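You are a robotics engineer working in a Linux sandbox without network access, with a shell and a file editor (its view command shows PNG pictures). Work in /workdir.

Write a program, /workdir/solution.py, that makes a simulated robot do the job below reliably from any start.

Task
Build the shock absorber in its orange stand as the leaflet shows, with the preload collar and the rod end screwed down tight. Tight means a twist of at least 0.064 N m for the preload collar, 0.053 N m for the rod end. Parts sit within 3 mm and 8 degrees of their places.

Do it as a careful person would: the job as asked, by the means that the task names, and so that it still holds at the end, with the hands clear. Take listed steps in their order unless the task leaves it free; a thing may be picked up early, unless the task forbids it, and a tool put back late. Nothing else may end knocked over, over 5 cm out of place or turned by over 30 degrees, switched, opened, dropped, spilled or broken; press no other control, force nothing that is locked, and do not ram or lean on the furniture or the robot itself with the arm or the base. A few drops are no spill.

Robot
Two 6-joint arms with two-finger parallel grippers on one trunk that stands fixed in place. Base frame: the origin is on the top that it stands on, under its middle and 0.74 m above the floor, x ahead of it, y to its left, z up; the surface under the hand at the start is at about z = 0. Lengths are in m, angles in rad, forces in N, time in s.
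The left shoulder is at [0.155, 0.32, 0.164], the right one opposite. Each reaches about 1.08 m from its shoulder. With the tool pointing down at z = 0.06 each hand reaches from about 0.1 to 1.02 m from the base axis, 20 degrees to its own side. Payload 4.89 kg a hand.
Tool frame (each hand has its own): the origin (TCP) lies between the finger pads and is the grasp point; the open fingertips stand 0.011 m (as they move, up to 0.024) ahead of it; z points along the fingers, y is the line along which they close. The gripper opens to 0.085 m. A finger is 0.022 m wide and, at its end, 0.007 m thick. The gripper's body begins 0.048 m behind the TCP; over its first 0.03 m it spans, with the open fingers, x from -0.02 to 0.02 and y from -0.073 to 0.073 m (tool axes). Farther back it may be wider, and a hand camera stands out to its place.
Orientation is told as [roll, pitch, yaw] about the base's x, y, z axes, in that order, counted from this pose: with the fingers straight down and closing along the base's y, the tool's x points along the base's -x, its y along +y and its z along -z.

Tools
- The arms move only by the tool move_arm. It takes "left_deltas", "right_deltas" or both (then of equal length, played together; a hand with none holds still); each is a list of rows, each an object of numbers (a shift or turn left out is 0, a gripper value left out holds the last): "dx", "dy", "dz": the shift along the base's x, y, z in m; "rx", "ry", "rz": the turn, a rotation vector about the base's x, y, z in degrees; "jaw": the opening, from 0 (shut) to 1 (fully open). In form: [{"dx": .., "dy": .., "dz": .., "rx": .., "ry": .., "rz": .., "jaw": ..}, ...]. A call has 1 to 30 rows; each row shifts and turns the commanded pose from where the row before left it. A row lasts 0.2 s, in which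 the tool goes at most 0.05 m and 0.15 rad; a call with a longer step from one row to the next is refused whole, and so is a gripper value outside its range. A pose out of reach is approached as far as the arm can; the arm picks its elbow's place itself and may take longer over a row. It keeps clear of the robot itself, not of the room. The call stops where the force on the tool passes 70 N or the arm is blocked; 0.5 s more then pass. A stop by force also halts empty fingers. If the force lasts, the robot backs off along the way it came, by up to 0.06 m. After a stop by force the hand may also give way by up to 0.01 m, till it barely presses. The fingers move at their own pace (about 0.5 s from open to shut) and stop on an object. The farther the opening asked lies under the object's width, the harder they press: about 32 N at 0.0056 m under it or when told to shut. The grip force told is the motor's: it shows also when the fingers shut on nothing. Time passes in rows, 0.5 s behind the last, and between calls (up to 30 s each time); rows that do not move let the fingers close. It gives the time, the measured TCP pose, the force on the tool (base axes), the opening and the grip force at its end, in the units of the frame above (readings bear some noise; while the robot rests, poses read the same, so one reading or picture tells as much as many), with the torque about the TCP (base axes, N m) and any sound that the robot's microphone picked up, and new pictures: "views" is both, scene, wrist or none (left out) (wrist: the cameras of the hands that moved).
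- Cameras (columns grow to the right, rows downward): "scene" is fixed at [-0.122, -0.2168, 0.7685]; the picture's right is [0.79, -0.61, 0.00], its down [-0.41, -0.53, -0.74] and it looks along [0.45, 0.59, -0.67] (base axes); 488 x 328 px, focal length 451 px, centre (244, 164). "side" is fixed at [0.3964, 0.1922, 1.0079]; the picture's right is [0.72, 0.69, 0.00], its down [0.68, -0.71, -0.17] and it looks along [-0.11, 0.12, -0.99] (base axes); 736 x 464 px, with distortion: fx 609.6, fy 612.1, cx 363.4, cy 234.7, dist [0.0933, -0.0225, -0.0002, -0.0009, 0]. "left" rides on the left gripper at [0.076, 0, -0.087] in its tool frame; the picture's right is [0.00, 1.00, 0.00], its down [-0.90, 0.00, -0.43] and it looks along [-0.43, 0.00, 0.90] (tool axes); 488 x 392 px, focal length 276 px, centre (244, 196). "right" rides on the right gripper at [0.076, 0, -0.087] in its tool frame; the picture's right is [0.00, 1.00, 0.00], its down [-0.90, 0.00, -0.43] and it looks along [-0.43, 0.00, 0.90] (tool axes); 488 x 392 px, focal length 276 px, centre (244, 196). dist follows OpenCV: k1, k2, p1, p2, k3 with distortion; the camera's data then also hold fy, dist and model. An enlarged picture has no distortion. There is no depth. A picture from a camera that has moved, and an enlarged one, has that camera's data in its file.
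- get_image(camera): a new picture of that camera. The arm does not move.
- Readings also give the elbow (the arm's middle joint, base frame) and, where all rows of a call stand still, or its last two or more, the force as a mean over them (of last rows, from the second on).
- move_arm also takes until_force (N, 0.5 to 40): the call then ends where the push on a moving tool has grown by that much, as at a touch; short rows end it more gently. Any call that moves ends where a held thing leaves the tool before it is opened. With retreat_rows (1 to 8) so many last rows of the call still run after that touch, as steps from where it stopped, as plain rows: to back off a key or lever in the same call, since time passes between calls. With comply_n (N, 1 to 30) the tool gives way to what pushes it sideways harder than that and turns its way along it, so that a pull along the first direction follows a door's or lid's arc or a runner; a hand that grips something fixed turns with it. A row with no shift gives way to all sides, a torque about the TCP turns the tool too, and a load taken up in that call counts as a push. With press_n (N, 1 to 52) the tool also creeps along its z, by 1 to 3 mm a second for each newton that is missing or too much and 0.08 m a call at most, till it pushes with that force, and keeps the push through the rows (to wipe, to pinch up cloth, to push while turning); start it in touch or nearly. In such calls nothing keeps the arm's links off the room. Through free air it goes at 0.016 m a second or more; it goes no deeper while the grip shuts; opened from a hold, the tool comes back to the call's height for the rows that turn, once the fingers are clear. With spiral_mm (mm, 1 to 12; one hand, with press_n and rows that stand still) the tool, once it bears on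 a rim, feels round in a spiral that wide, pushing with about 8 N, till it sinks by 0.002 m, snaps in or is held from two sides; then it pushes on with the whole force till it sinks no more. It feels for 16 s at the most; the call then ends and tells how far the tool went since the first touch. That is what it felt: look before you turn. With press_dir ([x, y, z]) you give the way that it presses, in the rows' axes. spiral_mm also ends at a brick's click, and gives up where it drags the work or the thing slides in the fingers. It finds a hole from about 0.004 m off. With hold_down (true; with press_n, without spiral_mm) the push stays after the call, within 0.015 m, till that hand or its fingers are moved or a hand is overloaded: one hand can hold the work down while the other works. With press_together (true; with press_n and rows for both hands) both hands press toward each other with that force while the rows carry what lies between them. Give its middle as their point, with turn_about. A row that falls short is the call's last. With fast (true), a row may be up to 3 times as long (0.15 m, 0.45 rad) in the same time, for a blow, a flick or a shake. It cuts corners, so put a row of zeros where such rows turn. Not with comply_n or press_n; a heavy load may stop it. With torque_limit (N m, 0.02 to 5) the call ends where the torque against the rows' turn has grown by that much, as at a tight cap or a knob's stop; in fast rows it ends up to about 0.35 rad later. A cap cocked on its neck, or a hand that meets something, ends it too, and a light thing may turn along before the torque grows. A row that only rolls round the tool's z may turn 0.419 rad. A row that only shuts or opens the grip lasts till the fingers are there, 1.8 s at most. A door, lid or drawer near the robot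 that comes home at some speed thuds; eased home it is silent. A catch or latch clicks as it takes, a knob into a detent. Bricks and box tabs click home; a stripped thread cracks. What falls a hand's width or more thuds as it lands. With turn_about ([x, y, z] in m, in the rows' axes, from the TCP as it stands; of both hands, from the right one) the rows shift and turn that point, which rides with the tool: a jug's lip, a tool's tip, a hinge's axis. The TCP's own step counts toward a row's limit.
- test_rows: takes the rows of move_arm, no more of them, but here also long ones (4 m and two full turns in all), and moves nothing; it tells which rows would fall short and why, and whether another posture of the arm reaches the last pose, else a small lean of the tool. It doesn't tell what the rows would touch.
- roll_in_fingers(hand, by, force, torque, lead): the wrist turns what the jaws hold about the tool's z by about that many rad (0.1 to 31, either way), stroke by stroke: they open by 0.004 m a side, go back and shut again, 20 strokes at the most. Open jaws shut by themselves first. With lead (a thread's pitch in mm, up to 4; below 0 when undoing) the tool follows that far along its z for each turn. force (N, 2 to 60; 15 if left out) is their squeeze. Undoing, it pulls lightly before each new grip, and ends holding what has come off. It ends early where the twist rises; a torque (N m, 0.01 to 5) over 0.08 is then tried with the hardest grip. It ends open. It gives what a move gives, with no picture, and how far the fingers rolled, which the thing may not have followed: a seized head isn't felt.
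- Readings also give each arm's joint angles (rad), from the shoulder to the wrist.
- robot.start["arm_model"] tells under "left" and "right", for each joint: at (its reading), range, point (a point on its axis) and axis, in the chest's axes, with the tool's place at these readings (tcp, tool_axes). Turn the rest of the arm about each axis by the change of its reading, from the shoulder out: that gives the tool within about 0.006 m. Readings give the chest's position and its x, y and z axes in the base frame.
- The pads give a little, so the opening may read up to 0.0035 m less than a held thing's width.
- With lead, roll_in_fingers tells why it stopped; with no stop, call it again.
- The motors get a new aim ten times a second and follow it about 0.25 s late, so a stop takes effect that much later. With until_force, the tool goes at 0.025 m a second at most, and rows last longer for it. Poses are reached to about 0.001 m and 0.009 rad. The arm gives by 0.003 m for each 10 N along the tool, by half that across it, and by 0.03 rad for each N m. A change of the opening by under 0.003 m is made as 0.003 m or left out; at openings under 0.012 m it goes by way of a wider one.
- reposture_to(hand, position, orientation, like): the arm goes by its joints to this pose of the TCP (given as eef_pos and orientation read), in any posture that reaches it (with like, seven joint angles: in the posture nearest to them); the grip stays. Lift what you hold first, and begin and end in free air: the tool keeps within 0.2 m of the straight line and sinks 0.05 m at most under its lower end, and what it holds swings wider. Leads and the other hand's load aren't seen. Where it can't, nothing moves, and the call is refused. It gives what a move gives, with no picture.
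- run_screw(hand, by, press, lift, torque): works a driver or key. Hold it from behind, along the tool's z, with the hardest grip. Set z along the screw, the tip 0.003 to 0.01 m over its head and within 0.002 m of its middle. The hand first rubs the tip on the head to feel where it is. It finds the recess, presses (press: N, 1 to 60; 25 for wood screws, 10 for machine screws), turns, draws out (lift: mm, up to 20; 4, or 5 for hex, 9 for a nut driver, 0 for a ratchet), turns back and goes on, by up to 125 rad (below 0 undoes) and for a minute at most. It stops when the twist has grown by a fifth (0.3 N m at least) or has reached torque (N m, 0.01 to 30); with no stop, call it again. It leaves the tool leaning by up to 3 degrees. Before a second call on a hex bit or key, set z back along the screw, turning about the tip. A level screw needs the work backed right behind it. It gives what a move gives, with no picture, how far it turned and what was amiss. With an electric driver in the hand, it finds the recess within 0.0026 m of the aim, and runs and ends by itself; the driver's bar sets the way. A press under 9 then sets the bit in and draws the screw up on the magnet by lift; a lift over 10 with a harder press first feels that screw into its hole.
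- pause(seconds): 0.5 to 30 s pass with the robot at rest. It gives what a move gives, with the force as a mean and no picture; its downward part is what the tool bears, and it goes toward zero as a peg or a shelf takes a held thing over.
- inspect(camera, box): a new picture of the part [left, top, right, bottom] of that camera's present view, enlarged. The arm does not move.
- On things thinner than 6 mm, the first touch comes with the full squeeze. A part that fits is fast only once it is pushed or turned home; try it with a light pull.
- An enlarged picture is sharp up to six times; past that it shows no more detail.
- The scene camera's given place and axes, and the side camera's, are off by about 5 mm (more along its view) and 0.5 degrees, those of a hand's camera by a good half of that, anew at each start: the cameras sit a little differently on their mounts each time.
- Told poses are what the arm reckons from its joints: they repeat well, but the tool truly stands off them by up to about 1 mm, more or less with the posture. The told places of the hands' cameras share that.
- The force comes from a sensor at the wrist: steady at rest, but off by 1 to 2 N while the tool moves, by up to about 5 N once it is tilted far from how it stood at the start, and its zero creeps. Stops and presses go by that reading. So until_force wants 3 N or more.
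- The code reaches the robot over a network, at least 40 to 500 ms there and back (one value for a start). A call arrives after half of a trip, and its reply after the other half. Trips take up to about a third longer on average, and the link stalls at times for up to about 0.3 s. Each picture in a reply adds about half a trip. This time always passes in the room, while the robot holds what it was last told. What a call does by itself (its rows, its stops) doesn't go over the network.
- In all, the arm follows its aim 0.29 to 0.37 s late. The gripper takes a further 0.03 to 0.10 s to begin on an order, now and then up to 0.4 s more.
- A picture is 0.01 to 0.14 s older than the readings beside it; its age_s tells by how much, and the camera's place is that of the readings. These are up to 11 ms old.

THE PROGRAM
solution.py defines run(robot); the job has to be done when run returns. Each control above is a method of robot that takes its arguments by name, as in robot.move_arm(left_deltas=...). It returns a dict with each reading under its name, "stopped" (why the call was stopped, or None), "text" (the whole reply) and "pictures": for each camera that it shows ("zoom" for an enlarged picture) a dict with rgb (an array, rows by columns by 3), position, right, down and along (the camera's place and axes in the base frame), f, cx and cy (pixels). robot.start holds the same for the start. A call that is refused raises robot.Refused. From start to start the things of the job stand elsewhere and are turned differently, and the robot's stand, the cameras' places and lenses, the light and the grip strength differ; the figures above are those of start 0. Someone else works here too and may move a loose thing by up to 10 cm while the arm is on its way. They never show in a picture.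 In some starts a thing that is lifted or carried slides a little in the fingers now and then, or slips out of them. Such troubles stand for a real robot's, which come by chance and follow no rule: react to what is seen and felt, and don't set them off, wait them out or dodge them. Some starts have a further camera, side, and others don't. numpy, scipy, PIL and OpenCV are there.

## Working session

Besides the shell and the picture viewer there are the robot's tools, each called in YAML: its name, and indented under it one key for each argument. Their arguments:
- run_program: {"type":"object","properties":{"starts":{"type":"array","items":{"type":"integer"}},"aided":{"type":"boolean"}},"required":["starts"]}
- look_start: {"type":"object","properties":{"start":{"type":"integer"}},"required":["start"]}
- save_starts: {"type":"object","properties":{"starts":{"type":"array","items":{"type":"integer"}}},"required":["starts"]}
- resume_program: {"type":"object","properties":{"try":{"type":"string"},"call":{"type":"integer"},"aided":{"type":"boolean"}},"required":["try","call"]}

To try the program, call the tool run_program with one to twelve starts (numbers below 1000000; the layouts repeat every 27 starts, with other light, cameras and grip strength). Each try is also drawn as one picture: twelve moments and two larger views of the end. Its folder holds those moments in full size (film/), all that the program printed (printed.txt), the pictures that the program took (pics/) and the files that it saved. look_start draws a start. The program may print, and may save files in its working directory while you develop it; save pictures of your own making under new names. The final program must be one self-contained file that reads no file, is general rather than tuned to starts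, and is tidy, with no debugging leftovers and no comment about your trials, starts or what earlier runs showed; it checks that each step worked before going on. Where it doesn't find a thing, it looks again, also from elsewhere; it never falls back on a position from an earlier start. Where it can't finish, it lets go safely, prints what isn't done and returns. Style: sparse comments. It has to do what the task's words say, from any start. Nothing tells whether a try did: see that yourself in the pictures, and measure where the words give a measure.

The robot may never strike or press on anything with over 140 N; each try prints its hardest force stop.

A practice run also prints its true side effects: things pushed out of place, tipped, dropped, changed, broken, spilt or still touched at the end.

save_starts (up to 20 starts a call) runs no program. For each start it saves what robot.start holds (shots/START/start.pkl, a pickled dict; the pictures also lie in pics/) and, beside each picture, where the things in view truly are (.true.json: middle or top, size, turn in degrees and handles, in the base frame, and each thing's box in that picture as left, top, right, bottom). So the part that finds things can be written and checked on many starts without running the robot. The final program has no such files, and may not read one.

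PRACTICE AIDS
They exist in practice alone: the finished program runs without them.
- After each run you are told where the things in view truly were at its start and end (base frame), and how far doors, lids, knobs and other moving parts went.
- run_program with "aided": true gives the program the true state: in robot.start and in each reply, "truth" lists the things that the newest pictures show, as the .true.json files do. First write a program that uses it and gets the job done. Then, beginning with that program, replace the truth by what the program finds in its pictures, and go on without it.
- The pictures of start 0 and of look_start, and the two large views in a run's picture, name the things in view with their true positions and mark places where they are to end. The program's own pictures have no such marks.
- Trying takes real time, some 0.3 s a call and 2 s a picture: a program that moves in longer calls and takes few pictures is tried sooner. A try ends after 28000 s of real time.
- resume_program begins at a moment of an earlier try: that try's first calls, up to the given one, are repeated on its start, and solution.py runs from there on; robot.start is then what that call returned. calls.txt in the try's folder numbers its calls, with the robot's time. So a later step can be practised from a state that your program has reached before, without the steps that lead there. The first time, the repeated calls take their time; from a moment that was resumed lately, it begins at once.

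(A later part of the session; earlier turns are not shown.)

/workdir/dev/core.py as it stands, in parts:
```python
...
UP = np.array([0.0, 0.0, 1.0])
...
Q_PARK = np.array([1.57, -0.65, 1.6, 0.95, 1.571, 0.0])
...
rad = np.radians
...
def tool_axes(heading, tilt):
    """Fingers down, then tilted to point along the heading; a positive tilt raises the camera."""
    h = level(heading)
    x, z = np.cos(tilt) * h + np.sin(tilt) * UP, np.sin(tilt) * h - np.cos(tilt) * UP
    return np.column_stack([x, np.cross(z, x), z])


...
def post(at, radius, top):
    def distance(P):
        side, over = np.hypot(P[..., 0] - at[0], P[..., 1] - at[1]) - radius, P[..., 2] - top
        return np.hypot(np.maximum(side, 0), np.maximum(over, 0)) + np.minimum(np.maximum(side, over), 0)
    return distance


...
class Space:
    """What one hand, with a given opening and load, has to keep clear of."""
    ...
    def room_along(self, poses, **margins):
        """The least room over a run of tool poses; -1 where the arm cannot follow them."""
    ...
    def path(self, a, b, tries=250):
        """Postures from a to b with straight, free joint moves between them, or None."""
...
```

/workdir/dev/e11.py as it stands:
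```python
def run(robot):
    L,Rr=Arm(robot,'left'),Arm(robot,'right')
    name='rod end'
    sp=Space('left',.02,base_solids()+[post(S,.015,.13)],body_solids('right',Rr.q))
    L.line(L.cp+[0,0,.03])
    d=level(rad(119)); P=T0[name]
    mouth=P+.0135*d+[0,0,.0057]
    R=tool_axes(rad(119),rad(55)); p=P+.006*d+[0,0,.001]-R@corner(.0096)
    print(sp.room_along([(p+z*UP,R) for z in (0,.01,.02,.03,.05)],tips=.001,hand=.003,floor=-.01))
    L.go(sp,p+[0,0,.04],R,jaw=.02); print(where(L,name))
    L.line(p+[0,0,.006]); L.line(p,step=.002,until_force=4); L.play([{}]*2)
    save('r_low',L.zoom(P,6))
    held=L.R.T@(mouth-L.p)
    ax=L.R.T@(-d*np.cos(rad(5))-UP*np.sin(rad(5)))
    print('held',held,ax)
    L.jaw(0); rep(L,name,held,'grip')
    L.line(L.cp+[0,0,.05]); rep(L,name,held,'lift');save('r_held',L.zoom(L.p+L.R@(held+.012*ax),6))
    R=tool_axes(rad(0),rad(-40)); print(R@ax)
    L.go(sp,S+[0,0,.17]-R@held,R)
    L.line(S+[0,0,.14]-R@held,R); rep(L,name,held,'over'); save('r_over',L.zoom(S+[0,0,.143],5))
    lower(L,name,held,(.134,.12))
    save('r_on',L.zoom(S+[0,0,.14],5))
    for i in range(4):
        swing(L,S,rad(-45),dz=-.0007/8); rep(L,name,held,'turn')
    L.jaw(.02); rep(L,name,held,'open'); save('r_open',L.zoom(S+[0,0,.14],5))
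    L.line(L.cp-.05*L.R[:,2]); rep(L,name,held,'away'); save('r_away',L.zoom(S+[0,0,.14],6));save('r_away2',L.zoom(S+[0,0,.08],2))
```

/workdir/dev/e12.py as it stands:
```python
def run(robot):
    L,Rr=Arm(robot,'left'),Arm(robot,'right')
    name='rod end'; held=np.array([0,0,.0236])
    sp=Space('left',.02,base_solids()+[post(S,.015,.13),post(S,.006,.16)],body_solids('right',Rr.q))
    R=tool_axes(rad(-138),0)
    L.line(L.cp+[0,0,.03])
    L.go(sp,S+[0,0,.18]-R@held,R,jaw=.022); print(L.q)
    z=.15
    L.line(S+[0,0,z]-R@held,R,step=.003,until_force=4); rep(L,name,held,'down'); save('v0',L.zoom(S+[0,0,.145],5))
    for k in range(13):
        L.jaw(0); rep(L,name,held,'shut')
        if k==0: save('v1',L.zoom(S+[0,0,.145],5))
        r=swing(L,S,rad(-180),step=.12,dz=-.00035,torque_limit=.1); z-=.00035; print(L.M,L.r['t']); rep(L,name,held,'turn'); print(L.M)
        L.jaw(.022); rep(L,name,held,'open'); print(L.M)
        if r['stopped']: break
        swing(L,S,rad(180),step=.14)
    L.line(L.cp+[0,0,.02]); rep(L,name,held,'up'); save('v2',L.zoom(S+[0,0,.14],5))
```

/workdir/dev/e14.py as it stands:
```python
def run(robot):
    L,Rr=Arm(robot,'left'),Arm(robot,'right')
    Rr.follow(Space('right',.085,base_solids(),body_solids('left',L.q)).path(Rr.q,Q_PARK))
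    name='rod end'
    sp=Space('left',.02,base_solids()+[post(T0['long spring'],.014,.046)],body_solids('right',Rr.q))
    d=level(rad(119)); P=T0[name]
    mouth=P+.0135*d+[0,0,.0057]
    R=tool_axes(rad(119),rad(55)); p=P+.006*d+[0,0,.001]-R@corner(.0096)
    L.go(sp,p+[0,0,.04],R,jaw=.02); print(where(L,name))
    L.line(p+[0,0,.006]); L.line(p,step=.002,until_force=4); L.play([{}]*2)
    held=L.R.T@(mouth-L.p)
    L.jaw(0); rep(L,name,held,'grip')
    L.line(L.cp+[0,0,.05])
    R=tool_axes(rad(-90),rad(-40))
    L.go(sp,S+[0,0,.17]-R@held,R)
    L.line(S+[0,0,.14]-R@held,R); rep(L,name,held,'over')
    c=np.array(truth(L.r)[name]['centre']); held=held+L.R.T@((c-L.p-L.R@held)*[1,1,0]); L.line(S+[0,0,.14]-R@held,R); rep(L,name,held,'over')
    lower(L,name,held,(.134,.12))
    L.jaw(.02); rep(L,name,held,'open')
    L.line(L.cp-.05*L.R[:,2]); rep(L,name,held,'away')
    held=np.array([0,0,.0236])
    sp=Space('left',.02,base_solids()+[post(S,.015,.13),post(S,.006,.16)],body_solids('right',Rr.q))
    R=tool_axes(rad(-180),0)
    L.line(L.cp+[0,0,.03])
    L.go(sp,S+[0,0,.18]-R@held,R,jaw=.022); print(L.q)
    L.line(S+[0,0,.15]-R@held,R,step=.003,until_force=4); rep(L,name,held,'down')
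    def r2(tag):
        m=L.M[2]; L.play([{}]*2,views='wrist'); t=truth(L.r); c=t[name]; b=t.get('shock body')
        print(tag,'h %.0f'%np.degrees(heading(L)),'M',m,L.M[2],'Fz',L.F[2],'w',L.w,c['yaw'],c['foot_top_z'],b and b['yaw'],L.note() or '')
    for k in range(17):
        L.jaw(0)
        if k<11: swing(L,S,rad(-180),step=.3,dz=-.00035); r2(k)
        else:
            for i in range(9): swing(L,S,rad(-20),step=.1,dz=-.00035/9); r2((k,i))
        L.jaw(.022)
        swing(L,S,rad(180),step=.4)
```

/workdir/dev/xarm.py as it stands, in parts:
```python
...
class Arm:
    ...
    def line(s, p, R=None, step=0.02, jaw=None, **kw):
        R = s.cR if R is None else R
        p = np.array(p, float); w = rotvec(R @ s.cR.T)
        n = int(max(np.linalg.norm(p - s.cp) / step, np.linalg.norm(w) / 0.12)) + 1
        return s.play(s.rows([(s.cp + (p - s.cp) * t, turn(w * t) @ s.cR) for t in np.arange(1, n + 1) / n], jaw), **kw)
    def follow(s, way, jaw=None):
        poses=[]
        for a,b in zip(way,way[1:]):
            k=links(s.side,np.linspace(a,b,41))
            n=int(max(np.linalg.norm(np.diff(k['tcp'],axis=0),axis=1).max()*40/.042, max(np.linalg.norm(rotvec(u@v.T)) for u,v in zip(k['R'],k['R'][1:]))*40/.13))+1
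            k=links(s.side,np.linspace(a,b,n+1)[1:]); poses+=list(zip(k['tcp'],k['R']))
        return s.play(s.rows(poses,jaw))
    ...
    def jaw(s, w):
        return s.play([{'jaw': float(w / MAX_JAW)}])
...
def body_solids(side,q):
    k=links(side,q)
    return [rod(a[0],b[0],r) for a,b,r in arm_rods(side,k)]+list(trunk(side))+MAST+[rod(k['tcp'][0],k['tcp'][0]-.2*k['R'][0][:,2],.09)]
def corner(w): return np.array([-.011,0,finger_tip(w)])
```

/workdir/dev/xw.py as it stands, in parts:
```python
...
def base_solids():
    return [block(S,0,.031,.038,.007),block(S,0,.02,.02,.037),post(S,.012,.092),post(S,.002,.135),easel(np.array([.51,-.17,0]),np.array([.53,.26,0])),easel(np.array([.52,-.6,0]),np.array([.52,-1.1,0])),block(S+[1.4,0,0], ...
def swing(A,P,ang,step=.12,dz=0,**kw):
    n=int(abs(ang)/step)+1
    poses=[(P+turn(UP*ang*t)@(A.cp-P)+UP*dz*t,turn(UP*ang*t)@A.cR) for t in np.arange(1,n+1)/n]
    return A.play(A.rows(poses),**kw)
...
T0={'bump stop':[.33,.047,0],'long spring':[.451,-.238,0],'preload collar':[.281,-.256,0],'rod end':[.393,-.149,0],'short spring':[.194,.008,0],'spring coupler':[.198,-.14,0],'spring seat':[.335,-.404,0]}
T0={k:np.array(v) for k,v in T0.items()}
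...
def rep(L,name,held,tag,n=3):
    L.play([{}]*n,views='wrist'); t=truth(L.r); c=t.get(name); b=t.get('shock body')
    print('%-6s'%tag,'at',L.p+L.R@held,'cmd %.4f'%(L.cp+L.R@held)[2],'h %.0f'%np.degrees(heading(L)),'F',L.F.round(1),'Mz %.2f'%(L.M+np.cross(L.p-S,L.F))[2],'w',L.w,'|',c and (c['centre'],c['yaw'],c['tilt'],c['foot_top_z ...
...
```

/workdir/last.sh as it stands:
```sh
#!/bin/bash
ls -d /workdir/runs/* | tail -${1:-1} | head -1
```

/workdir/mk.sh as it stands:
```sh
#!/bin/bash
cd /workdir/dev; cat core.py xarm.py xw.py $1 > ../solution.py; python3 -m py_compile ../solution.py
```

```bash
cd /workdir; R=$(./last.sh); cut -c1-200 $R/printed.txt
```

```text
[ 0.393  -0.149  -0.0085]
grip   at [ 0.386  -0.137   0.0063] cmd 0.0054 h 118 F [-0.8 -0.8  0.1] Mz -0.24 w 0.0 | ([0.393, -0.149, 0.005], 29.0, 95, [-0.002, 0.011]) body ([0.3, -0.13, 0.075], -90.0, 0) 
over   at [ 0.2988 -0.1295  0.1397] cmd 0.1396 h -90 F [0.1 0.6 0.5] Mz 0.01 w 0.0 | ([0.393, -0.149, 0.005], 29.0, 95, [-0.002, 0.011]) body ([0.3, -0.13, 0.075], -90.0, 0) 
over   at [ 0.2997 -0.1293  0.1403] cmd 0.1400 h -90 F [0.2 0.2 0.2] Mz 0.02 w 0.0 | ([0.393, -0.149, 0.005], 29.0, 95, [-0.002, 0.011]) body ([0.3, -0.13, 0.075], -90.0, 0) 
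0.134  at [ 0.2997 -0.1295  0.1342] cmd 0.1340 h -90 F [-0.4  0.3 -0.2] Mz -0.03 w 0.0 | ([0.393, -0.149, 0.005], 29.0, 95, [-0.002, 0.011]) body ([0.3, -0.13, 0.075], -90.0, 0) 
0.120  at [ 0.3    -0.1294  0.1203] cmd 0.1200 h -90 F [-0.4  0.6  0.3] Mz -0.06 w 0.0 | ([0.393, -0.149, 0.005], 29.0, 95, [-0.002, 0.011]) body ([0.3, -0.13, 0.075], -90.0, 0) 
open   at [ 0.3    -0.1294  0.1203] cmd 0.1200 h -90 F [-0.5  0.6  0.3] Mz -0.07 w 0.02 | ([0.393, -0.149, 0.005], 29.0, 95, [-0.002, 0.011]) body ([0.3, -0.13, 0.075], -90.0, 0) 
away   at [ 0.2995 -0.1609  0.1589] cmd 0.1588 h -90 F [-0.5  0.1 -1. ] Mz -0.08 w 0.02 | ([0.393, -0.149, 0.005], 29.0, 95, [-0.002, 0.011]) body ([0.3, -0.13, 0.075], -90.0, 0) 
[0.93  0.272 1.628 1.892 1.562 0.93 ]
down   at [ 0.2996 -0.1294  0.1505] cmd 0.1500 h -180 F [0.1 0.5 0.3] Mz -0.00 w 0.0229 | ([0.393, -0.149, 0.005], 29.0, 95, [-0.002, 0.011]) body ([0.3, -0.13, 0.075], -90.0, 0) 
0 h 0 M 0.0 0.0 Fz -0.15 w 0.0 29.0 [-0.002, 0.011] -90.0 
1 h 0 M 0.0 -0.01 Fz 0.21 w 0.0 29.0 [-0.002, 0.011] -90.0 
2 h 0 M 0.0 -0.01 Fz -0.2 w 0.0 29.0 [-0.002, 0.011] -90.0 
3 h -0 M 0.0 0.0 Fz -0.2 w 0.0 29.0 [-0.002, 0.011] -90.0 
4 h 0 M -0.01 -0.01 Fz 0.24 w 0.0 29.0 [-0.002, 0.011] -90.0 
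5 h -0 M -0.01 -0.01 Fz -0.46 w 0.0 29.0 [-0.002, 0.011] -90.0 
6 h 0 M 0.0 -0.01 Fz -0.03 w 0.0 29.0 [-0.002, 0.011] -90.0 
7 h 0 M 0.0 -0.01 Fz -0.24 w 0.0 29.0 [-0.002, 0.011] -90.0 
8 h 0 M 0.0 -0.01 Fz 0.1 w 0.0 29.0 [-0.002, 0.011] -90.0 
9 h 0 M 0.0 0.0 Fz -0.27 w 0.0 29.0 [-0.002, 0.011] -90.0 
10 h 0 M -0.01 -0.01 Fz 0.45 w 0.0 29.0 [-0.002, 0.011] -90.0 
(11, 0) h 160 M 0.0 0.0 Fz -0.2 w 0.0 29.0 [-0.002, 0.011] -90.0 
(11, 1) h 140 M 0.0 0.0 Fz -0.64 w 0.0 29.0 [-0.002, 0.011] -90.0 
(11, 2) h 120 M -0.01 -0.01 Fz 0.04 w 0.0 29.0 [-0.002, 0.011] -90.0 
(11, 3) h 100 M -0.01 -0.01 Fz 0.06 w 0.0 29.0 [-0.002, 0.011] -90.0 
(11, 4) h 80 M -0.01 -0.01 Fz -0.13 w 0.0 29.0 [-0.002, 0.011] -90.0 
(11, 5) h 60 M -0.01 -0.01 Fz -0.92 w 0.0 29.0 [-0.002, 0.011] -90.0 
(11, 6) h 40 M -0.02 -0.01 Fz -0.06 w 0.0 29.0 [-0.002, 0.011] -90.0 
(11, 7) h 20 M -0.01 -0.01 Fz -0.28 w 0.0 29.0 [-0.002, 0.011] -90.0 
(11, 8) h 0 M 0.0 0.0 Fz -0.42 w 0.0 29.0 [-0.002, 0.011] -90.0 
(12, 0) h 160 M -0.02 -0.02 Fz -0.27 w 0.0 29.0 [-0.002, 0.011] -90.0 
(12, 1) h 140 M -0.01 -0.01 Fz -0.27 w 0.0 29.0 [-0.002, 0.011] -90.0 
(12, 2) h 120 M 0.0 0.0 Fz 0.28 w 0.0 29.0 [-0.002, 0.011] -90.0 
(12, 3) h 100 M -0.01 -0.01 Fz 0.09 w 0.0 29.0 [-0.002, 0.011] -90.0 
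(12, 4) h 80 M 0.0 0.0 Fz -0.09 w 0.0 29.0 [-0.002, 0.011] -90.0 
(12, 5) h 60 M 0.0 -0.01 Fz 0.08 w 0.0 29.0 [-0.002, 0.011] -90.0 
(12, 6) h 40 M 0.0 0.0 Fz -0.44 w 0.0 29.0 [-0.002, 0.011] -90.0 
(12, 7) h 20 M -0.01 0.0 Fz -0.3 w 0.0 29.0 [-0.002, 0.011] -90.0 
(12, 8) h 0 M -0.01 0.0 Fz 0.33 w 0.0 29.0 [-0.002, 0.011] -90.0 
(13, 0) h 160 M -0.01 0.0 Fz 0.21 w 0.0 29.0 [-0.002, 0.011] -90.0 
(13, 1) h 140 M -0.01 -0.02 Fz -0.13 w 0.0 29.0 [-0.002, 0.011] -90.0 
(13, 2) h 120 M 0.0 0.0 Fz 0.17 w 0.0 29.0 [-0.002, 0.011] -90.0 
(13, 3) h 100 M -0.01 -0.01 Fz -0.21 w 0.0 29.0 [-0.002, 0.011] -90.0 
(13, 4) h 80 M -0.01 -0.01 Fz -0.19 w 0.0 29.0 [-0.002, 0.011] -90.0 
(13, 5) h 60 M 0.0 0.0 Fz -0.41 w 0.0 29.0 [-0.002, 0.011] -90.0 
(13, 6) h 40 M -0.01 -0.01 Fz -0.61 w 0.0 29.0 [-0.002, 0.011] -90.0 
(13, 7) h 20 M 0.0 0.0 Fz -0.07 w 0.0 29.0 [-0.002, 0.011] -90.0 
(13, 8) h 0 M -0.01 -0.01 Fz -0.02 w 0.0 29.0 [-0.002, 0.011] -90.0 
(14, 0) h 160 M -0.01 -0.01 Fz -0.47 w 0.0 29.0 [-0.002, 0.011] -90.0 
(14, 1) h 140 M -0.01 -0.01 Fz -0.36 w 0.0 29.0 [-0.002, 0.011] -90.0 
(14, 2) h 120 M 0.0 0.01 Fz 0.06 w 0.0 29.0 [-0.002, 0.011] -90.0 
(14, 3) h 100 M -0.01 -0.01 Fz -0.38 w 0.0 29.0 [-0.002, 0.011] -90.0 
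(14, 4) h 80 M 0.0 0.0 Fz -0.2 w 0.0 29.0 [-0.002, 0.011] -90.0 
(14, 5) h 60 M 0.0 0.0 Fz -0.2 w 0.0 29.0 [-0.002, 0.011] -90.0 
(14, 6) h 40 M 0.01 0.0 Fz -0.52 w 0.0 29.0 [-0.002, 0.011] -90.0 
(14, 7) h 20 M 0.0 0.0 Fz 0.07 w 0.0 29.0 [-0.002, 0.011] -90.0 
(14, 8) h 0 M 0.0 0.0 Fz -0.51 w 0.0 29.0 [-0.002, 0.011] -90.0 
(15, 0) h 160 M -0.01 -0.01 Fz -0.13 w 0.0 29.0 [-0.002, 0.011] -90.0 
(15, 1) h 140 M 0.0 -0.01 Fz 0.04 w 0.0 29.0 [-0.002, 0.011] -90.0 
(15, 2) h 120 M 0.0 0.0 Fz 0.1 w 0.0 29.0 [-0.002, 0.011] -90.0 
(15, 3) h 100 M -0.01 -0.01 Fz 0.21 w 0.0 29.0 [-0.002, 0.011] -90.0 
(15, 4) h 80 M 0.0 0.0 Fz 0.28 w 0.0 29.0 [-0.002, 0.011] -90.0 
(15, 5) h 60 M 0.01 0.01 Fz -0.06 w 0.0 29.0 [-0.002, 0.011] -90.0 
(15, 6) h 40 M 0.0 -0.01 Fz -0.34 w 0.0 29.0 [-0.002, 0.011] -90.0 
(15, 7) h 20 M 0.0 0.0 Fz -0.22 w 0.0 29.0 [-0.002, 0.011] -90.0 
(15, 8) h 0 M 0.0 -0.01 Fz -0.21 w 0.0 29.0 [-0.002, 0.011] -90.0 
(16, 0) h 160 M 0.0 0.01 Fz 0.45 w 0.0 29.0 [-0.002, 0.011] -90.0 
(16, 1) h 140 M 0.0 0.01 Fz -0.79 w 0.0 29.0 [-0.002, 0.011] -90.0 
(16, 2) h 120 M 0.0 0.0 Fz 0.1 w 0.0 29.0 [-0.002, 0.011] -90.0 
(16, 3) h 100 M 0.0 0.0 Fz -0.51 w 0.0 29.0 [-0.002, 0.011] -90.0 
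(16, 4) h 80 M -0.01 0.0 Fz 0.15 w 0.0 29.0 [-0.002, 0.011] -90.0 
(16, 5) h 60 M 0.0 0.0 Fz -0.67 w 0.0 29.0 [-0.002, 0.011] -90.0 
(16, 6) h 40 M 0.0 0.0 Fz -0.18 w 0.0 29.0 [-0.002, 0.011] -90.0 
(16, 7) h 20 M 0.02 0.01 Fz -0.16 w 0.0 29.0 [-0.002, 0.011] -90.0 
(16, 8) h 0 M 0.0 0.0 Fz 0.02 w 0.0 29.0 [-0.002, 0.011] -90.0 
```

```bash
cd /workdir; python3 - <<'EOF'
s=open('dev/e14.py').read()
s=s.replace("rad(55)); p=P+.006*d+[0,0,.001]-R@corner(.0096)","rad(33)); p=P+.008*d+[0,0,.001]-R@corner(.0096)\n    room=sp.room_along([(p+z*UP,R) for z in (0,.01,.02,.03,.05)],tips=.001,hand=.001,floor=-.01); print(room); assert room>0")
s=s.replace("rad(-40)","rad(-62)").replace("    L.line(L.cp+[0,0,.05])\n","    L.line(L.cp+[0,0,.05]); assert L.w>.005\n").replace("    L.jaw(.02); rep(L,name,held,'open')","    assert L.w>.005; L.jaw(.02); rep(L,name,held,'open')").replace("range(17)","range(15)").replace("k<11","k<11")
open('dev/e14.py','w').write(s)
EOF
./mk.sh e14.py
```

```text
(no output)
```

run_program:
  starts: [18]
  aided: true

```text
start 18: the program ran to its end; ended at 249 s after 165 calls; force stops 0; side effects: none; picture: runs/020_start18/film.png
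truly, at the start (base frame, m): short spring middle [0.194, 0.008, 0.009], turned 167.0 degrees; spring coupler middle [0.198, -0.14, 0.007], turned -76.0 degrees; bump stop middle [0.33, 0.047, 0.007], turned -139.0 degrees; long spring middle [0.451, -0.238, 0.023], turned -110.0 degrees; spring seat middle [0.335, -0.404, 0.006], turned -38.0 degrees; preload collar middle [0.281, -0.256, 0.006], turned 68.0 degrees; rod end middle [0.393, -0.149, 0.005], turned 29.0 degrees; shock body middle [0.3, -0.13, 0.075], turned -90.0 degrees; leaflet middle [0.618, 0.044, 0.133], turned -93.0 degrees; gearbox cover middle [0.375, -0.578, 0.016], turned -87.0 degrees; peg stand middle [0.36, -0.32, 0.009], turned -90.0 degrees; skate bearing middle [0.276, -0.538, 0.017], turned -90.0 degrees; leaflet middle [0.619, -0.82, 0.133], turned -90.0 degrees
truly, at the end (base frame, m): short spring middle [0.194, 0.008, 0.009], turned 167.0 degrees; spring coupler middle [0.198, -0.14, 0.007], turned -76.0 degrees; bump stop middle [0.33, 0.047, 0.007], turned -139.0 degrees; long spring middle [0.451, -0.238, 0.023], turned -110.0 degrees; spring seat middle [0.335, -0.404, 0.006], turned -38.0 degrees; preload collar middle [0.281, -0.256, 0.006], turned 68.0 degrees; rod end middle [0.3, -0.13, 0.141], turned -179.0 degrees; shock body middle [0.3, -0.13, 0.075], turned -92.0 degrees; peg stand middle [0.36, -0.32, 0.009], turned -90.0 degrees; leaflet middle [0.618, 0.044, 0.133], turned -93.0 degrees; skate bearing middle [0.276, -0.538, 0.017], turned -90.0 degrees; skate bearing middle [0.234, -0.538, 0.017], turned -90.0 degrees
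128, 0.155] -92.0 
(11, 1) h 140 M 0.0 0.0 Fz 0.51 w 0.0067 -40.0 [0.128, 0.155] -92.0 
(11, 2) h 120 M 0.0 0.0 Fz -0.05 w 0.0067 -59.0 [0.128, 0.155] -92.0 
(11, 3) h 100 M 0.01 0.01 Fz 0.23 w 0.0067 -80.0 [0.128, 0.155] -92.0 
(11, 4) h 80 M -0.01 -0.02 Fz 0.44 w 0.0067 -99.0 [0.128, 0.155] -92.0 
(11, 5) h 60 M 0.0 0.0 Fz -0.1 w 0.0067 -120.0 [0.128, 0.155] -92.0 
(11, 6) h 40 M 0.0 0.0 Fz 0.2 w 0.0067 -140.0 [0.128, 0.155] -92.0 
(11, 7) h 20 M 0.01 0.01 Fz -0.53 w 0.0067 -159.0 [0.128, 0.155] -92.0 
(11, 8) h 0 M 0.07 0.07 Fz -0.32 w 0.0067 -179.0 [0.128, 0.155] -93.0 
(12, 0) h 161 M 0.28 0.26 Fz -0.12 w 0.0096 176.0 [0.128, 0.155] -95.0 
(12, 1) h 140 M 0.23 0.22 Fz 0.36 w 0.0126 177.0 [0.128, 0.155] -94.0 
(12, 2) h 120 M 0.12 0.11 Fz -0.3 w 0.0137 177.0 [0.128, 0.155] -94.0 
(12, 3) h 100 M 0.01 0.01 Fz -0.06 w 0.0133 178.0 [0.128, 0.155] -93.0 
(12, 4) h 81 M 0.22 0.22 Fz 0.18 w 0.0126 177.0 [0.128, 0.155] -94.0 
(12, 5) h 60 M 0.11 0.11 Fz 0.05 w 0.0137 177.0 [0.128, 0.155] -93.0 
(12, 6) h 40 M 0.0 -0.01 Fz -0.41 w 0.0129 179.0 [0.128, 0.155] -92.0 
(12, 7) h 20 M 0.02 0.01 Fz -0.01 w 0.0067 -160.0 [0.128, 0.155] -93.0 
(12, 8) h -0 M 0.07 0.05 Fz 0.31 w 0.0067 -180.0 [0.128, 0.155] -93.0 
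(13, 0) h 160 M 0.28 0.27 Fz -0.06 w 0.0096 176.0 [0.128, 0.155] -95.0 
(13, 1) h 140 M 0.22 0.21 Fz -0.39 w 0.0126 177.0 [0.128, 0.155] -94.0 
(13, 2) h 121 M 0.13 0.11 Fz 0.13 w 0.0137 177.0 [0.128, 0.155] -94.0 
(13, 3) h 100 M 0.01 0.01 Fz -0.11 w 0.0133 178.0 [0.128, 0.155] -93.0 
(13, 4) h 80 M 0.21 0.2 Fz 0.66 w 0.0126 177.0 [0.128, 0.155] -94.0 
(13, 5) h 60 M 0.12 0.11 Fz -0.36 w 0.0137 177.0 [0.128, 0.155] -93.0 
(13, 6) h 40 M 0.01 0.0 Fz -0.15 w 0.0129 179.0 [0.128, 0.155] -92.0 
(13, 7) h 20 M 0.03 0.03 Fz 0.05 w 0.0067 -159.0 [0.128, 0.155] -93.0 
(13, 8) h 0 M 0.07 0.06 Fz -0.14 w 0.0067 -179.0 [0.128, 0.155] -93.0 
(14, 0) h 161 M 0.28 0.26 Fz -0.44 w 0.0096 176.0 [0.128, 0.155] -95.0 
(14, 1) h 140 M 0.24 0.22 Fz -0.44 w 0.0126 176.0 [0.128, 0.155] -94.0 
(14, 2) h 120 M 0.13 0.12 Fz 0.07 w 0.0137 177.0 [0.128, 0.155] -94.0 
(14, 3) h 100 M 0.02 0.02 Fz 0.23 w 0.0133 178.0 [0.128, 0.155] -93.0 
(14, 4) h 81 M 0.22 0.22 Fz 0.47 w 0.0126 177.0 [0.128, 0.155] -94.0 
(14, 5) h 60 M 0.12 0.12 Fz -0.08 w 0.0137 177.0 [0.128, 0.155] -93.0 
(14, 6) h 40 M 0.0 -0.01 Fz -0.61 w 0.0129 179.0 [0.128, 0.155] -92.0 
(14, 7) h 20 M 0.01 0.01 Fz 0.24 w 0.0067 -160.0 [0.128, 0.155] -93.0 
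(14, 8) h 0 M 0.06 0.05 Fz -0.53 w 0.0067 -179.0 [0.128, 0.155] -93.0
```

```bash
cd /workdir; R=$(./last.sh); cut -c1-170 $R/printed.txt | head -28
```

```text
0.007303615131608593
[ 0.393  -0.149  -0.0085]
grip   at [ 0.3864 -0.1372  0.0057] cmd 0.0056 h 119 F [-0.5 -0.3 -0.1] Mz -0.04 w 0.01 | ([0.394, -0.149, 0.005], 28.0, 94, [-0.001, 0.011]) body ([0.3, -0.13, 0.075], -
over   at [ 0.2999 -0.1298  0.1397] cmd 0.1400 h -90 F [-0.3  0.5 -0.2] Mz -0.04 w 0.01 | ([0.301, -0.13, 0.154], -179.0, 1, [0.14, 0.167]) body ([0.3, -0.13, 0.075], -90
over   at [ 0.301  -0.13    0.1397] cmd 0.1400 h -90 F [-0.3  0.5 -0.2] Mz -0.04 w 0.01 | ([0.301, -0.13, 0.154], -179.0, 1, [0.14, 0.167]) body ([0.3, -0.13, 0.075], -90
0.134  at [ 0.2999 -0.1307  0.1346] cmd 0.1340 h -90 F [-0.3  0.4 -0.8] Mz -0.05 w 0.01 | ([0.3, -0.131, 0.148], -179.0, 1, [0.135, 0.162]) body ([0.3, -0.13, 0.075], -90
0.120! at [ 0.3001 -0.1304  0.1317] cmd 0.1317 h -90 F [-0.6  0.4  0.5] Mz -0.05 w 0.01 | ([0.3, -0.131, 0.145], -179.0, 0, [0.132, 0.159]) body ([0.3, -0.13, 0.075], -90
open   at [ 0.3001 -0.1304  0.1317] cmd 0.1317 h -90 F [-0.8  0.2  0.1] Mz -0.10 w 0.02 | ([0.3, -0.13, 0.145], -179.0, 0, [0.132, 0.159]) body ([0.3, -0.13, 0.075], -90.
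STOP t 36.1 p [ 0.2993 -0.1875  0.1575] F [ 0.1  0.4 -0.1] M [-0.03  0.04  0.04] w 0.02 g 0.0  ['left hand out of reach, approached as far as the arm can: row 3 (row 3: j
away   at [ 0.3002 -0.1656  0.1509] cmd 0.1504 h -90 F [-0.2  0.3 -0.1] Mz -0.03 w 0.02 | ([0.3, -0.13, 0.145], -179.0, 0, [0.132, 0.159]) body ([0.3, -0.13, 0.075], -90.
STOP t 38.3 p [ 0.298  -0.1864  0.165 ] F [-0.8 -0.1  0.1] M [-0.03  0.   -0.07] w 0.02 g 0.0  ['left hand out of reach, approached as far as the arm can: row 1 (row 1: j
[0.935 0.271 1.63  1.904 1.576 0.939]
down   at [ 0.3002 -0.13    0.1506] cmd 0.1500 h -180 F [ 0.   0.1 -0.2] Mz 0.00 w 0.0233 | ([0.3, -0.13, 0.145], -179.0, 0, [0.132, 0.159]) body ([0.3, -0.13, 0.075], -9
0 h 0 M 0.0 0.0 Fz -0.35 w 0.0067 1.0 [0.131, 0.159] -92.0 
1 h 0 M -0.01 0.0 Fz -0.02 w 0.0067 -180.0 [0.131, 0.158] -92.0 
2 h 0 M 0.0 -0.01 Fz 0.29 w 0.0067 0.0 [0.131, 0.158] -92.0 
3 h -0 M 0.01 0.01 Fz 2.86 w 0.0067 -180.0 [0.13, 0.158] -92.0 
4 h 0 M 0.01 0.01 Fz -0.61 w 0.0067 0.0 [0.13, 0.157] -92.0 
5 h 0 M 0.0 0.0 Fz -0.26 w 0.0067 -180.0 [0.13, 0.157] -91.0 
6 h 0 M -0.01 -0.01 Fz 0.24 w 0.0067 0.0 [0.129, 0.156] -92.0 
7 h 0 M 0.0 0.01 Fz 0.65 w 0.0067 -180.0 [0.129, 0.156] -92.0 
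8 h 0 M 0.01 0.0 Fz -0.32 w 0.0067 0.0 [0.129, 0.156] -92.0 
9 h 0 M 0.0 0.0 Fz -0.1 w 0.0067 -179.0 [0.128, 0.156] -91.0 
10 h -0 M 0.0 0.0 Fz -0.77 w 0.0067 0.0 [0.128, 0.155] -92.0 
(11, 0) h 160 M 0.0 -0.01 Fz 0.51 w 0.0067 -20.0 [0.128, 0.155] -92.0 
(11, 1) h 140 M 0.0 0.0 Fz 0.51 w 0.0067 -40.0 [0.128, 0.155] -92.0 
(11, 2) h 120 M 0.0 0.0 Fz -0.05 w 0.0067 -59.0 [0.128, 0.155] -92.0 
(11, 3) h 100 M 0.01 0.01 Fz 0.23 w 0.0067 -80.0 [0.128, 0.155] -92.0 
```

```bash
cd /workdir; python3 - <<'EOF'
s=open('dev/e14.py').read()
s=s.replace("    Rr.follow(Space('right',.085,base_solids(),body_solids('left',L.q)).path(Rr.q,Q_PARK))\n","    L.line(L.cp+[0,0,.03])\n")
s=s.replace("[post(T0['long spring'],.014,.046)]","[post(S,.015,.13)]").replace("rad(33)); p=P+.008*d","rad(50)); p=P+.005*d").replace("rad(-90),rad(-62)","rad(0),rad(-45)").replace("; assert room>0","; assert room>-.005")
s=s.replace("tool_axes(rad(-180),0)","tool_axes(rad(-90),0)").replace("range(15)","range(13)").replace("for i in range(9): swing(L,S,rad(-20),step=.1,dz=-.00035/9); r2((k,i))","""for i in range(9):
                swing(L,S,rad(-20),step=.1,dz=-.00035/9); r2((k,i))
                if L.M[2]>.15: return""")
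open('dev/e15.py','w').write(s)
EOF
./mk.sh e15.py
```

```text
(no output)
```

resume_program:
  try: "014_start18"
  call: 217
  aided: true

```text
start 18: the program ran to its end; ended at 587 s after 124 calls; force stops 0; side effects: none; picture: runs/021_start18/film.png
truly, at the start (base frame, m): short spring middle [0.194, 0.008, 0.009], turned 167.0 degrees; spring coupler middle [0.198, -0.14, 0.007], turned -76.0 degrees; bump stop middle [0.33, 0.047, 0.007], turned -139.0 degrees; long spring middle [0.451, -0.238, 0.023], turned -110.0 degrees; spring seat middle [0.335, -0.404, 0.006], turned -38.0 degrees; preload collar middle [0.281, -0.256, 0.006], turned 68.0 degrees; rod end middle [0.393, -0.149, 0.005], turned 29.0 degrees; shock body middle [0.3, -0.13, 0.075], turned -90.0 degrees; leaflet middle [0.618, 0.044, 0.133], turned -93.0 degrees; gearbox cover middle [0.375, -0.578, 0.016], turned -87.0 degrees; peg stand middle [0.36, -0.32, 0.009], turned -90.0 degrees; skate bearing middle [0.276, -0.538, 0.017], turned -90.0 degrees; leaflet middle [0.619, -0.82, 0.133], turned -90.0 degrees
truly, at the end (base frame, m): short spring middle [0.3, -0.13, 0.058], turned 165.0 degrees; spring coupler middle [0.3, -0.13, 0.07], turned -101.0 degrees; long spring middle [0.301, -0.13, 0.096], turned -107.0 degrees; spring seat middle [0.3, -0.13, 0.121], turned -46.0 degrees; preload collar middle [0.3, -0.13, 0.046], turned 60.0 degrees; rod end middle [0.3, -0.13, 0.141], turned 93.0 degrees; shock body middle [0.3, -0.13, 0.075], turned -92.0 degrees; peg stand middle [0.36, -0.32, 0.009], turned -90.0 degrees; leaflet middle [0.618, 0.044, 0.133], turned -93.0 degrees; skate bearing middle [0.276, -0.538, 0.017], turned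 -90.0 degrees; skate bearing middle [0.234, -0.538, 0.017], turned -90.0 degrees
8 h -0 F [-0.6 -0.6 -0.4] Mz -0.09 w 0.0207 | ([0.3, -0.13, 0.145], -90.0, 0, [0.132, 0.159]) body ([0.3, -0.13, 0.075], -91.0, 0) 
away   at [ 0.3354 -0.1299  0.1674] cmd 0.1672 h -0 F [-0.1 -0.3 -1.4] Mz -0.10 w 0.0207 | ([0.3, -0.13, 0.145], -90.0, 0, [0.132, 0.159]) body ([0.3, -0.13, 0.075], -91.0, 0) 
[0.932 0.269 1.632 1.902 1.567 2.505]
down   at [ 0.2997 -0.1293  0.15  ] cmd 0.1500 h -90 F [0.8 0.3 0.2] Mz 0.01 w 0.0207 | ([0.3, -0.13, 0.145], -90.0, 0, [0.132, 0.159]) body ([0.3, -0.13, 0.075], -91.0, 0) 
0 h 90 M 0.02 0.01 Fz 0.06 w 0.0067 90.0 [0.131, 0.159] -92.0 
1 h 90 M 0.0 -0.01 Fz 0.42 w 0.0067 -90.0 [0.131, 0.158] -92.0 
2 h 90 M 0.01 0.0 Fz 0.26 w 0.0067 90.0 [0.131, 0.158] -92.0 
3 h 90 M 0.02 0.01 Fz 0.35 w 0.0067 -90.0 [0.13, 0.157] -92.0 
4 h 90 M 0.01 0.0 Fz -0.47 w 0.0067 90.0 [0.13, 0.157] -92.0 
5 h 90 M -0.01 -0.01 Fz 0.36 w 0.0067 -90.0 [0.13, 0.157] -92.0 
6 h 90 M 0.01 0.01 Fz 0.29 w 0.0067 90.0 [0.129, 0.156] -92.0 
7 h 90 M 0.0 0.0 Fz -0.47 w 0.0067 -90.0 [0.129, 0.156] -92.0 
8 h 90 M 0.01 0.0 Fz 0.06 w 0.0067 90.0 [0.129, 0.156] -92.0 
9 h 90 M -0.01 -0.01 Fz -0.54 w 0.0067 -90.0 [0.128, 0.155] -92.0 
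10 h 90 M 0.01 0.01 Fz -0.13 w 0.0067 90.0 [0.128, 0.155] -92.0 
(11, 0) h -110 M 0.0 0.01 Fz 0.47 w 0.0067 70.0 [0.128, 0.155] -92.0 
(11, 1) h -130 M 0.02 0.01 Fz 0.02 w 0.0067 50.0 [0.128, 0.155] -92.0 
(11, 2) h -150 M 0.01 0.0 Fz 0.49 w 0.0067 30.0 [0.128, 0.155] -92.0 
(11, 3) h -170 M 0.0 0.0 Fz 0.02 w 0.0067 10.0 [0.128, 0.155] -93.0 
(11, 4) h 170 M 0.02 0.01 Fz 0.0 w 0.0067 -10.0 [0.128, 0.155] -93.0 
(11, 5) h 150 M 0.02 0.01 Fz 0.12 w 0.0067 -30.0 [0.128, 0.155] -93.0 
(11, 6) h 130 M 0.02 0.01 Fz 0.69 w 0.0067 -50.0 [0.128, 0.155] -93.0 
(11, 7) h 110 M 0.03 0.01 Fz -0.09 w 0.0067 -70.0 [0.128, 0.155] -93.0 
(11, 8) h 90 M 0.01 0.01 Fz 0.34 w 0.0067 -90.0 [0.128, 0.155] -93.0 
(12, 0) h -110 M 0.05 0.03 Fz 0.79 w 0.0067 -109.0 [0.128, 0.155] -93.0 
(12, 1) h -130 M 0.05 0.01 Fz -0.42 w 0.0067 -129.0 [0.128, 0.155] -93.0 
(12, 2) h -150 M 0.08 0.04 Fz 0.12 w 0.0067 -149.0 [0.127, 0.155] -93.0 
(12, 3) h -170 M 0.09 0.04 Fz -0.45 w 0.0067 -169.0 [0.127, 0.154] -93.0 
(12, 4) h 170 M 0.11 0.05 Fz 0.68 w 0.0067 171.0 [0.127, 0.154] -93.0 
(12, 5) h 150 M 0.14 0.08 Fz 0.14 w 0.0067 151.0 [0.127, 0.154] -93.0 
(12, 6) h 130 M 0.17 0.11 Fz 0.22 w 0.0067 131.0 [0.127, 0.154] -93.0 
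(12, 7) h 110 M 0.18 0.11 Fz 0.15 w 0.0067 112.0 [0.127, 0.154] -93.0 
(12, 8) h 90 M 0.21 0.12 Fz 0.81 w 0.007 92.0 [0.127, 0.154] -94.0
```

```bash
cd /workdir; R=$(./last.sh); cut -c1-170 $R/printed.txt | head -22
```

```text
0.006182084231777024
[ 0.393  -0.149  -0.0085]
grip   at [ 0.3865 -0.1372  0.0057] cmd 0.0057 h 119 F [ 0.6 -0.3  0.2] Mz 0.03 w 0.0115 | ([0.394, -0.149, 0.006], 29.0, 95, [-0.001, 0.012]) body ([0.3, -0.13, 0.075], 
over   at [ 0.3    -0.1298  0.14  ] cmd 0.1400 h -0 F [ 0.  -0.4 -0.8] Mz -0.07 w 0.0115 | ([0.302, -0.13, 0.153], -90.0, 0, [0.14, 0.167]) body ([0.3, -0.13, 0.075], -91
over   at [ 0.3001 -0.1303  0.1398] cmd 0.1400 h -0 F [-0.6 -0.6 -0.7] Mz -0.11 w 0.0115 | ([0.3, -0.13, 0.153], -90.0, 0, [0.14, 0.167]) body ([0.3, -0.13, 0.075], -91.0
0.134  at [ 0.3    -0.1302  0.1346] cmd 0.1340 h -0 F [-0.1 -0.4 -1. ] Mz -0.08 w 0.0115 | ([0.3, -0.13, 0.148], -90.0, 0, [0.134, 0.162]) body ([0.3, -0.13, 0.075], -91.
0.120! at [ 0.3002 -0.1302  0.1318] cmd 0.1318 h -0 F [-0.5 -0.5 -0.1] Mz -0.13 w 0.0115 | ([0.3, -0.13, 0.145], -90.0, 0, [0.132, 0.159]) body ([0.3, -0.13, 0.075], -91.
open   at [ 0.3003 -0.1302  0.1318] cmd 0.1318 h -0 F [-0.6 -0.6 -0.4] Mz -0.09 w 0.0207 | ([0.3, -0.13, 0.145], -90.0, 0, [0.132, 0.159]) body ([0.3, -0.13, 0.075], -91.
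away   at [ 0.3354 -0.1299  0.1674] cmd 0.1672 h -0 F [-0.1 -0.3 -1.4] Mz -0.10 w 0.0207 | ([0.3, -0.13, 0.145], -90.0, 0, [0.132, 0.159]) body ([0.3, -0.13, 0.075], -91.
[0.932 0.269 1.632 1.902 1.567 2.505]
down   at [ 0.2997 -0.1293  0.15  ] cmd 0.1500 h -90 F [0.8 0.3 0.2] Mz 0.01 w 0.0207 | ([0.3, -0.13, 0.145], -90.0, 0, [0.132, 0.159]) body ([0.3, -0.13, 0.075], -91.0, 
0 h 90 M 0.02 0.01 Fz 0.06 w 0.0067 90.0 [0.131, 0.159] -92.0 
1 h 90 M 0.0 -0.01 Fz 0.42 w 0.0067 -90.0 [0.131, 0.158] -92.0 
2 h 90 M 0.01 0.0 Fz 0.26 w 0.0067 90.0 [0.131, 0.158] -92.0 
3 h 90 M 0.02 0.01 Fz 0.35 w 0.0067 -90.0 [0.13, 0.157] -92.0 
4 h 90 M 0.01 0.0 Fz -0.47 w 0.0067 90.0 [0.13, 0.157] -92.0 
5 h 90 M -0.01 -0.01 Fz 0.36 w 0.0067 -90.0 [0.13, 0.157] -92.0 
6 h 90 M 0.01 0.01 Fz 0.29 w 0.0067 90.0 [0.129, 0.156] -92.0 
7 h 90 M 0.0 0.0 Fz -0.47 w 0.0067 -90.0 [0.129, 0.156] -92.0 
8 h 90 M 0.01 0.0 Fz 0.06 w 0.0067 90.0 [0.129, 0.156] -92.0 
9 h 90 M -0.01 -0.01 Fz -0.54 w 0.0067 -90.0 [0.128, 0.155] -92.0 
10 h 90 M 0.01 0.01 Fz -0.13 w 0.0067 90.0 [0.128, 0.155] -92.0 
```

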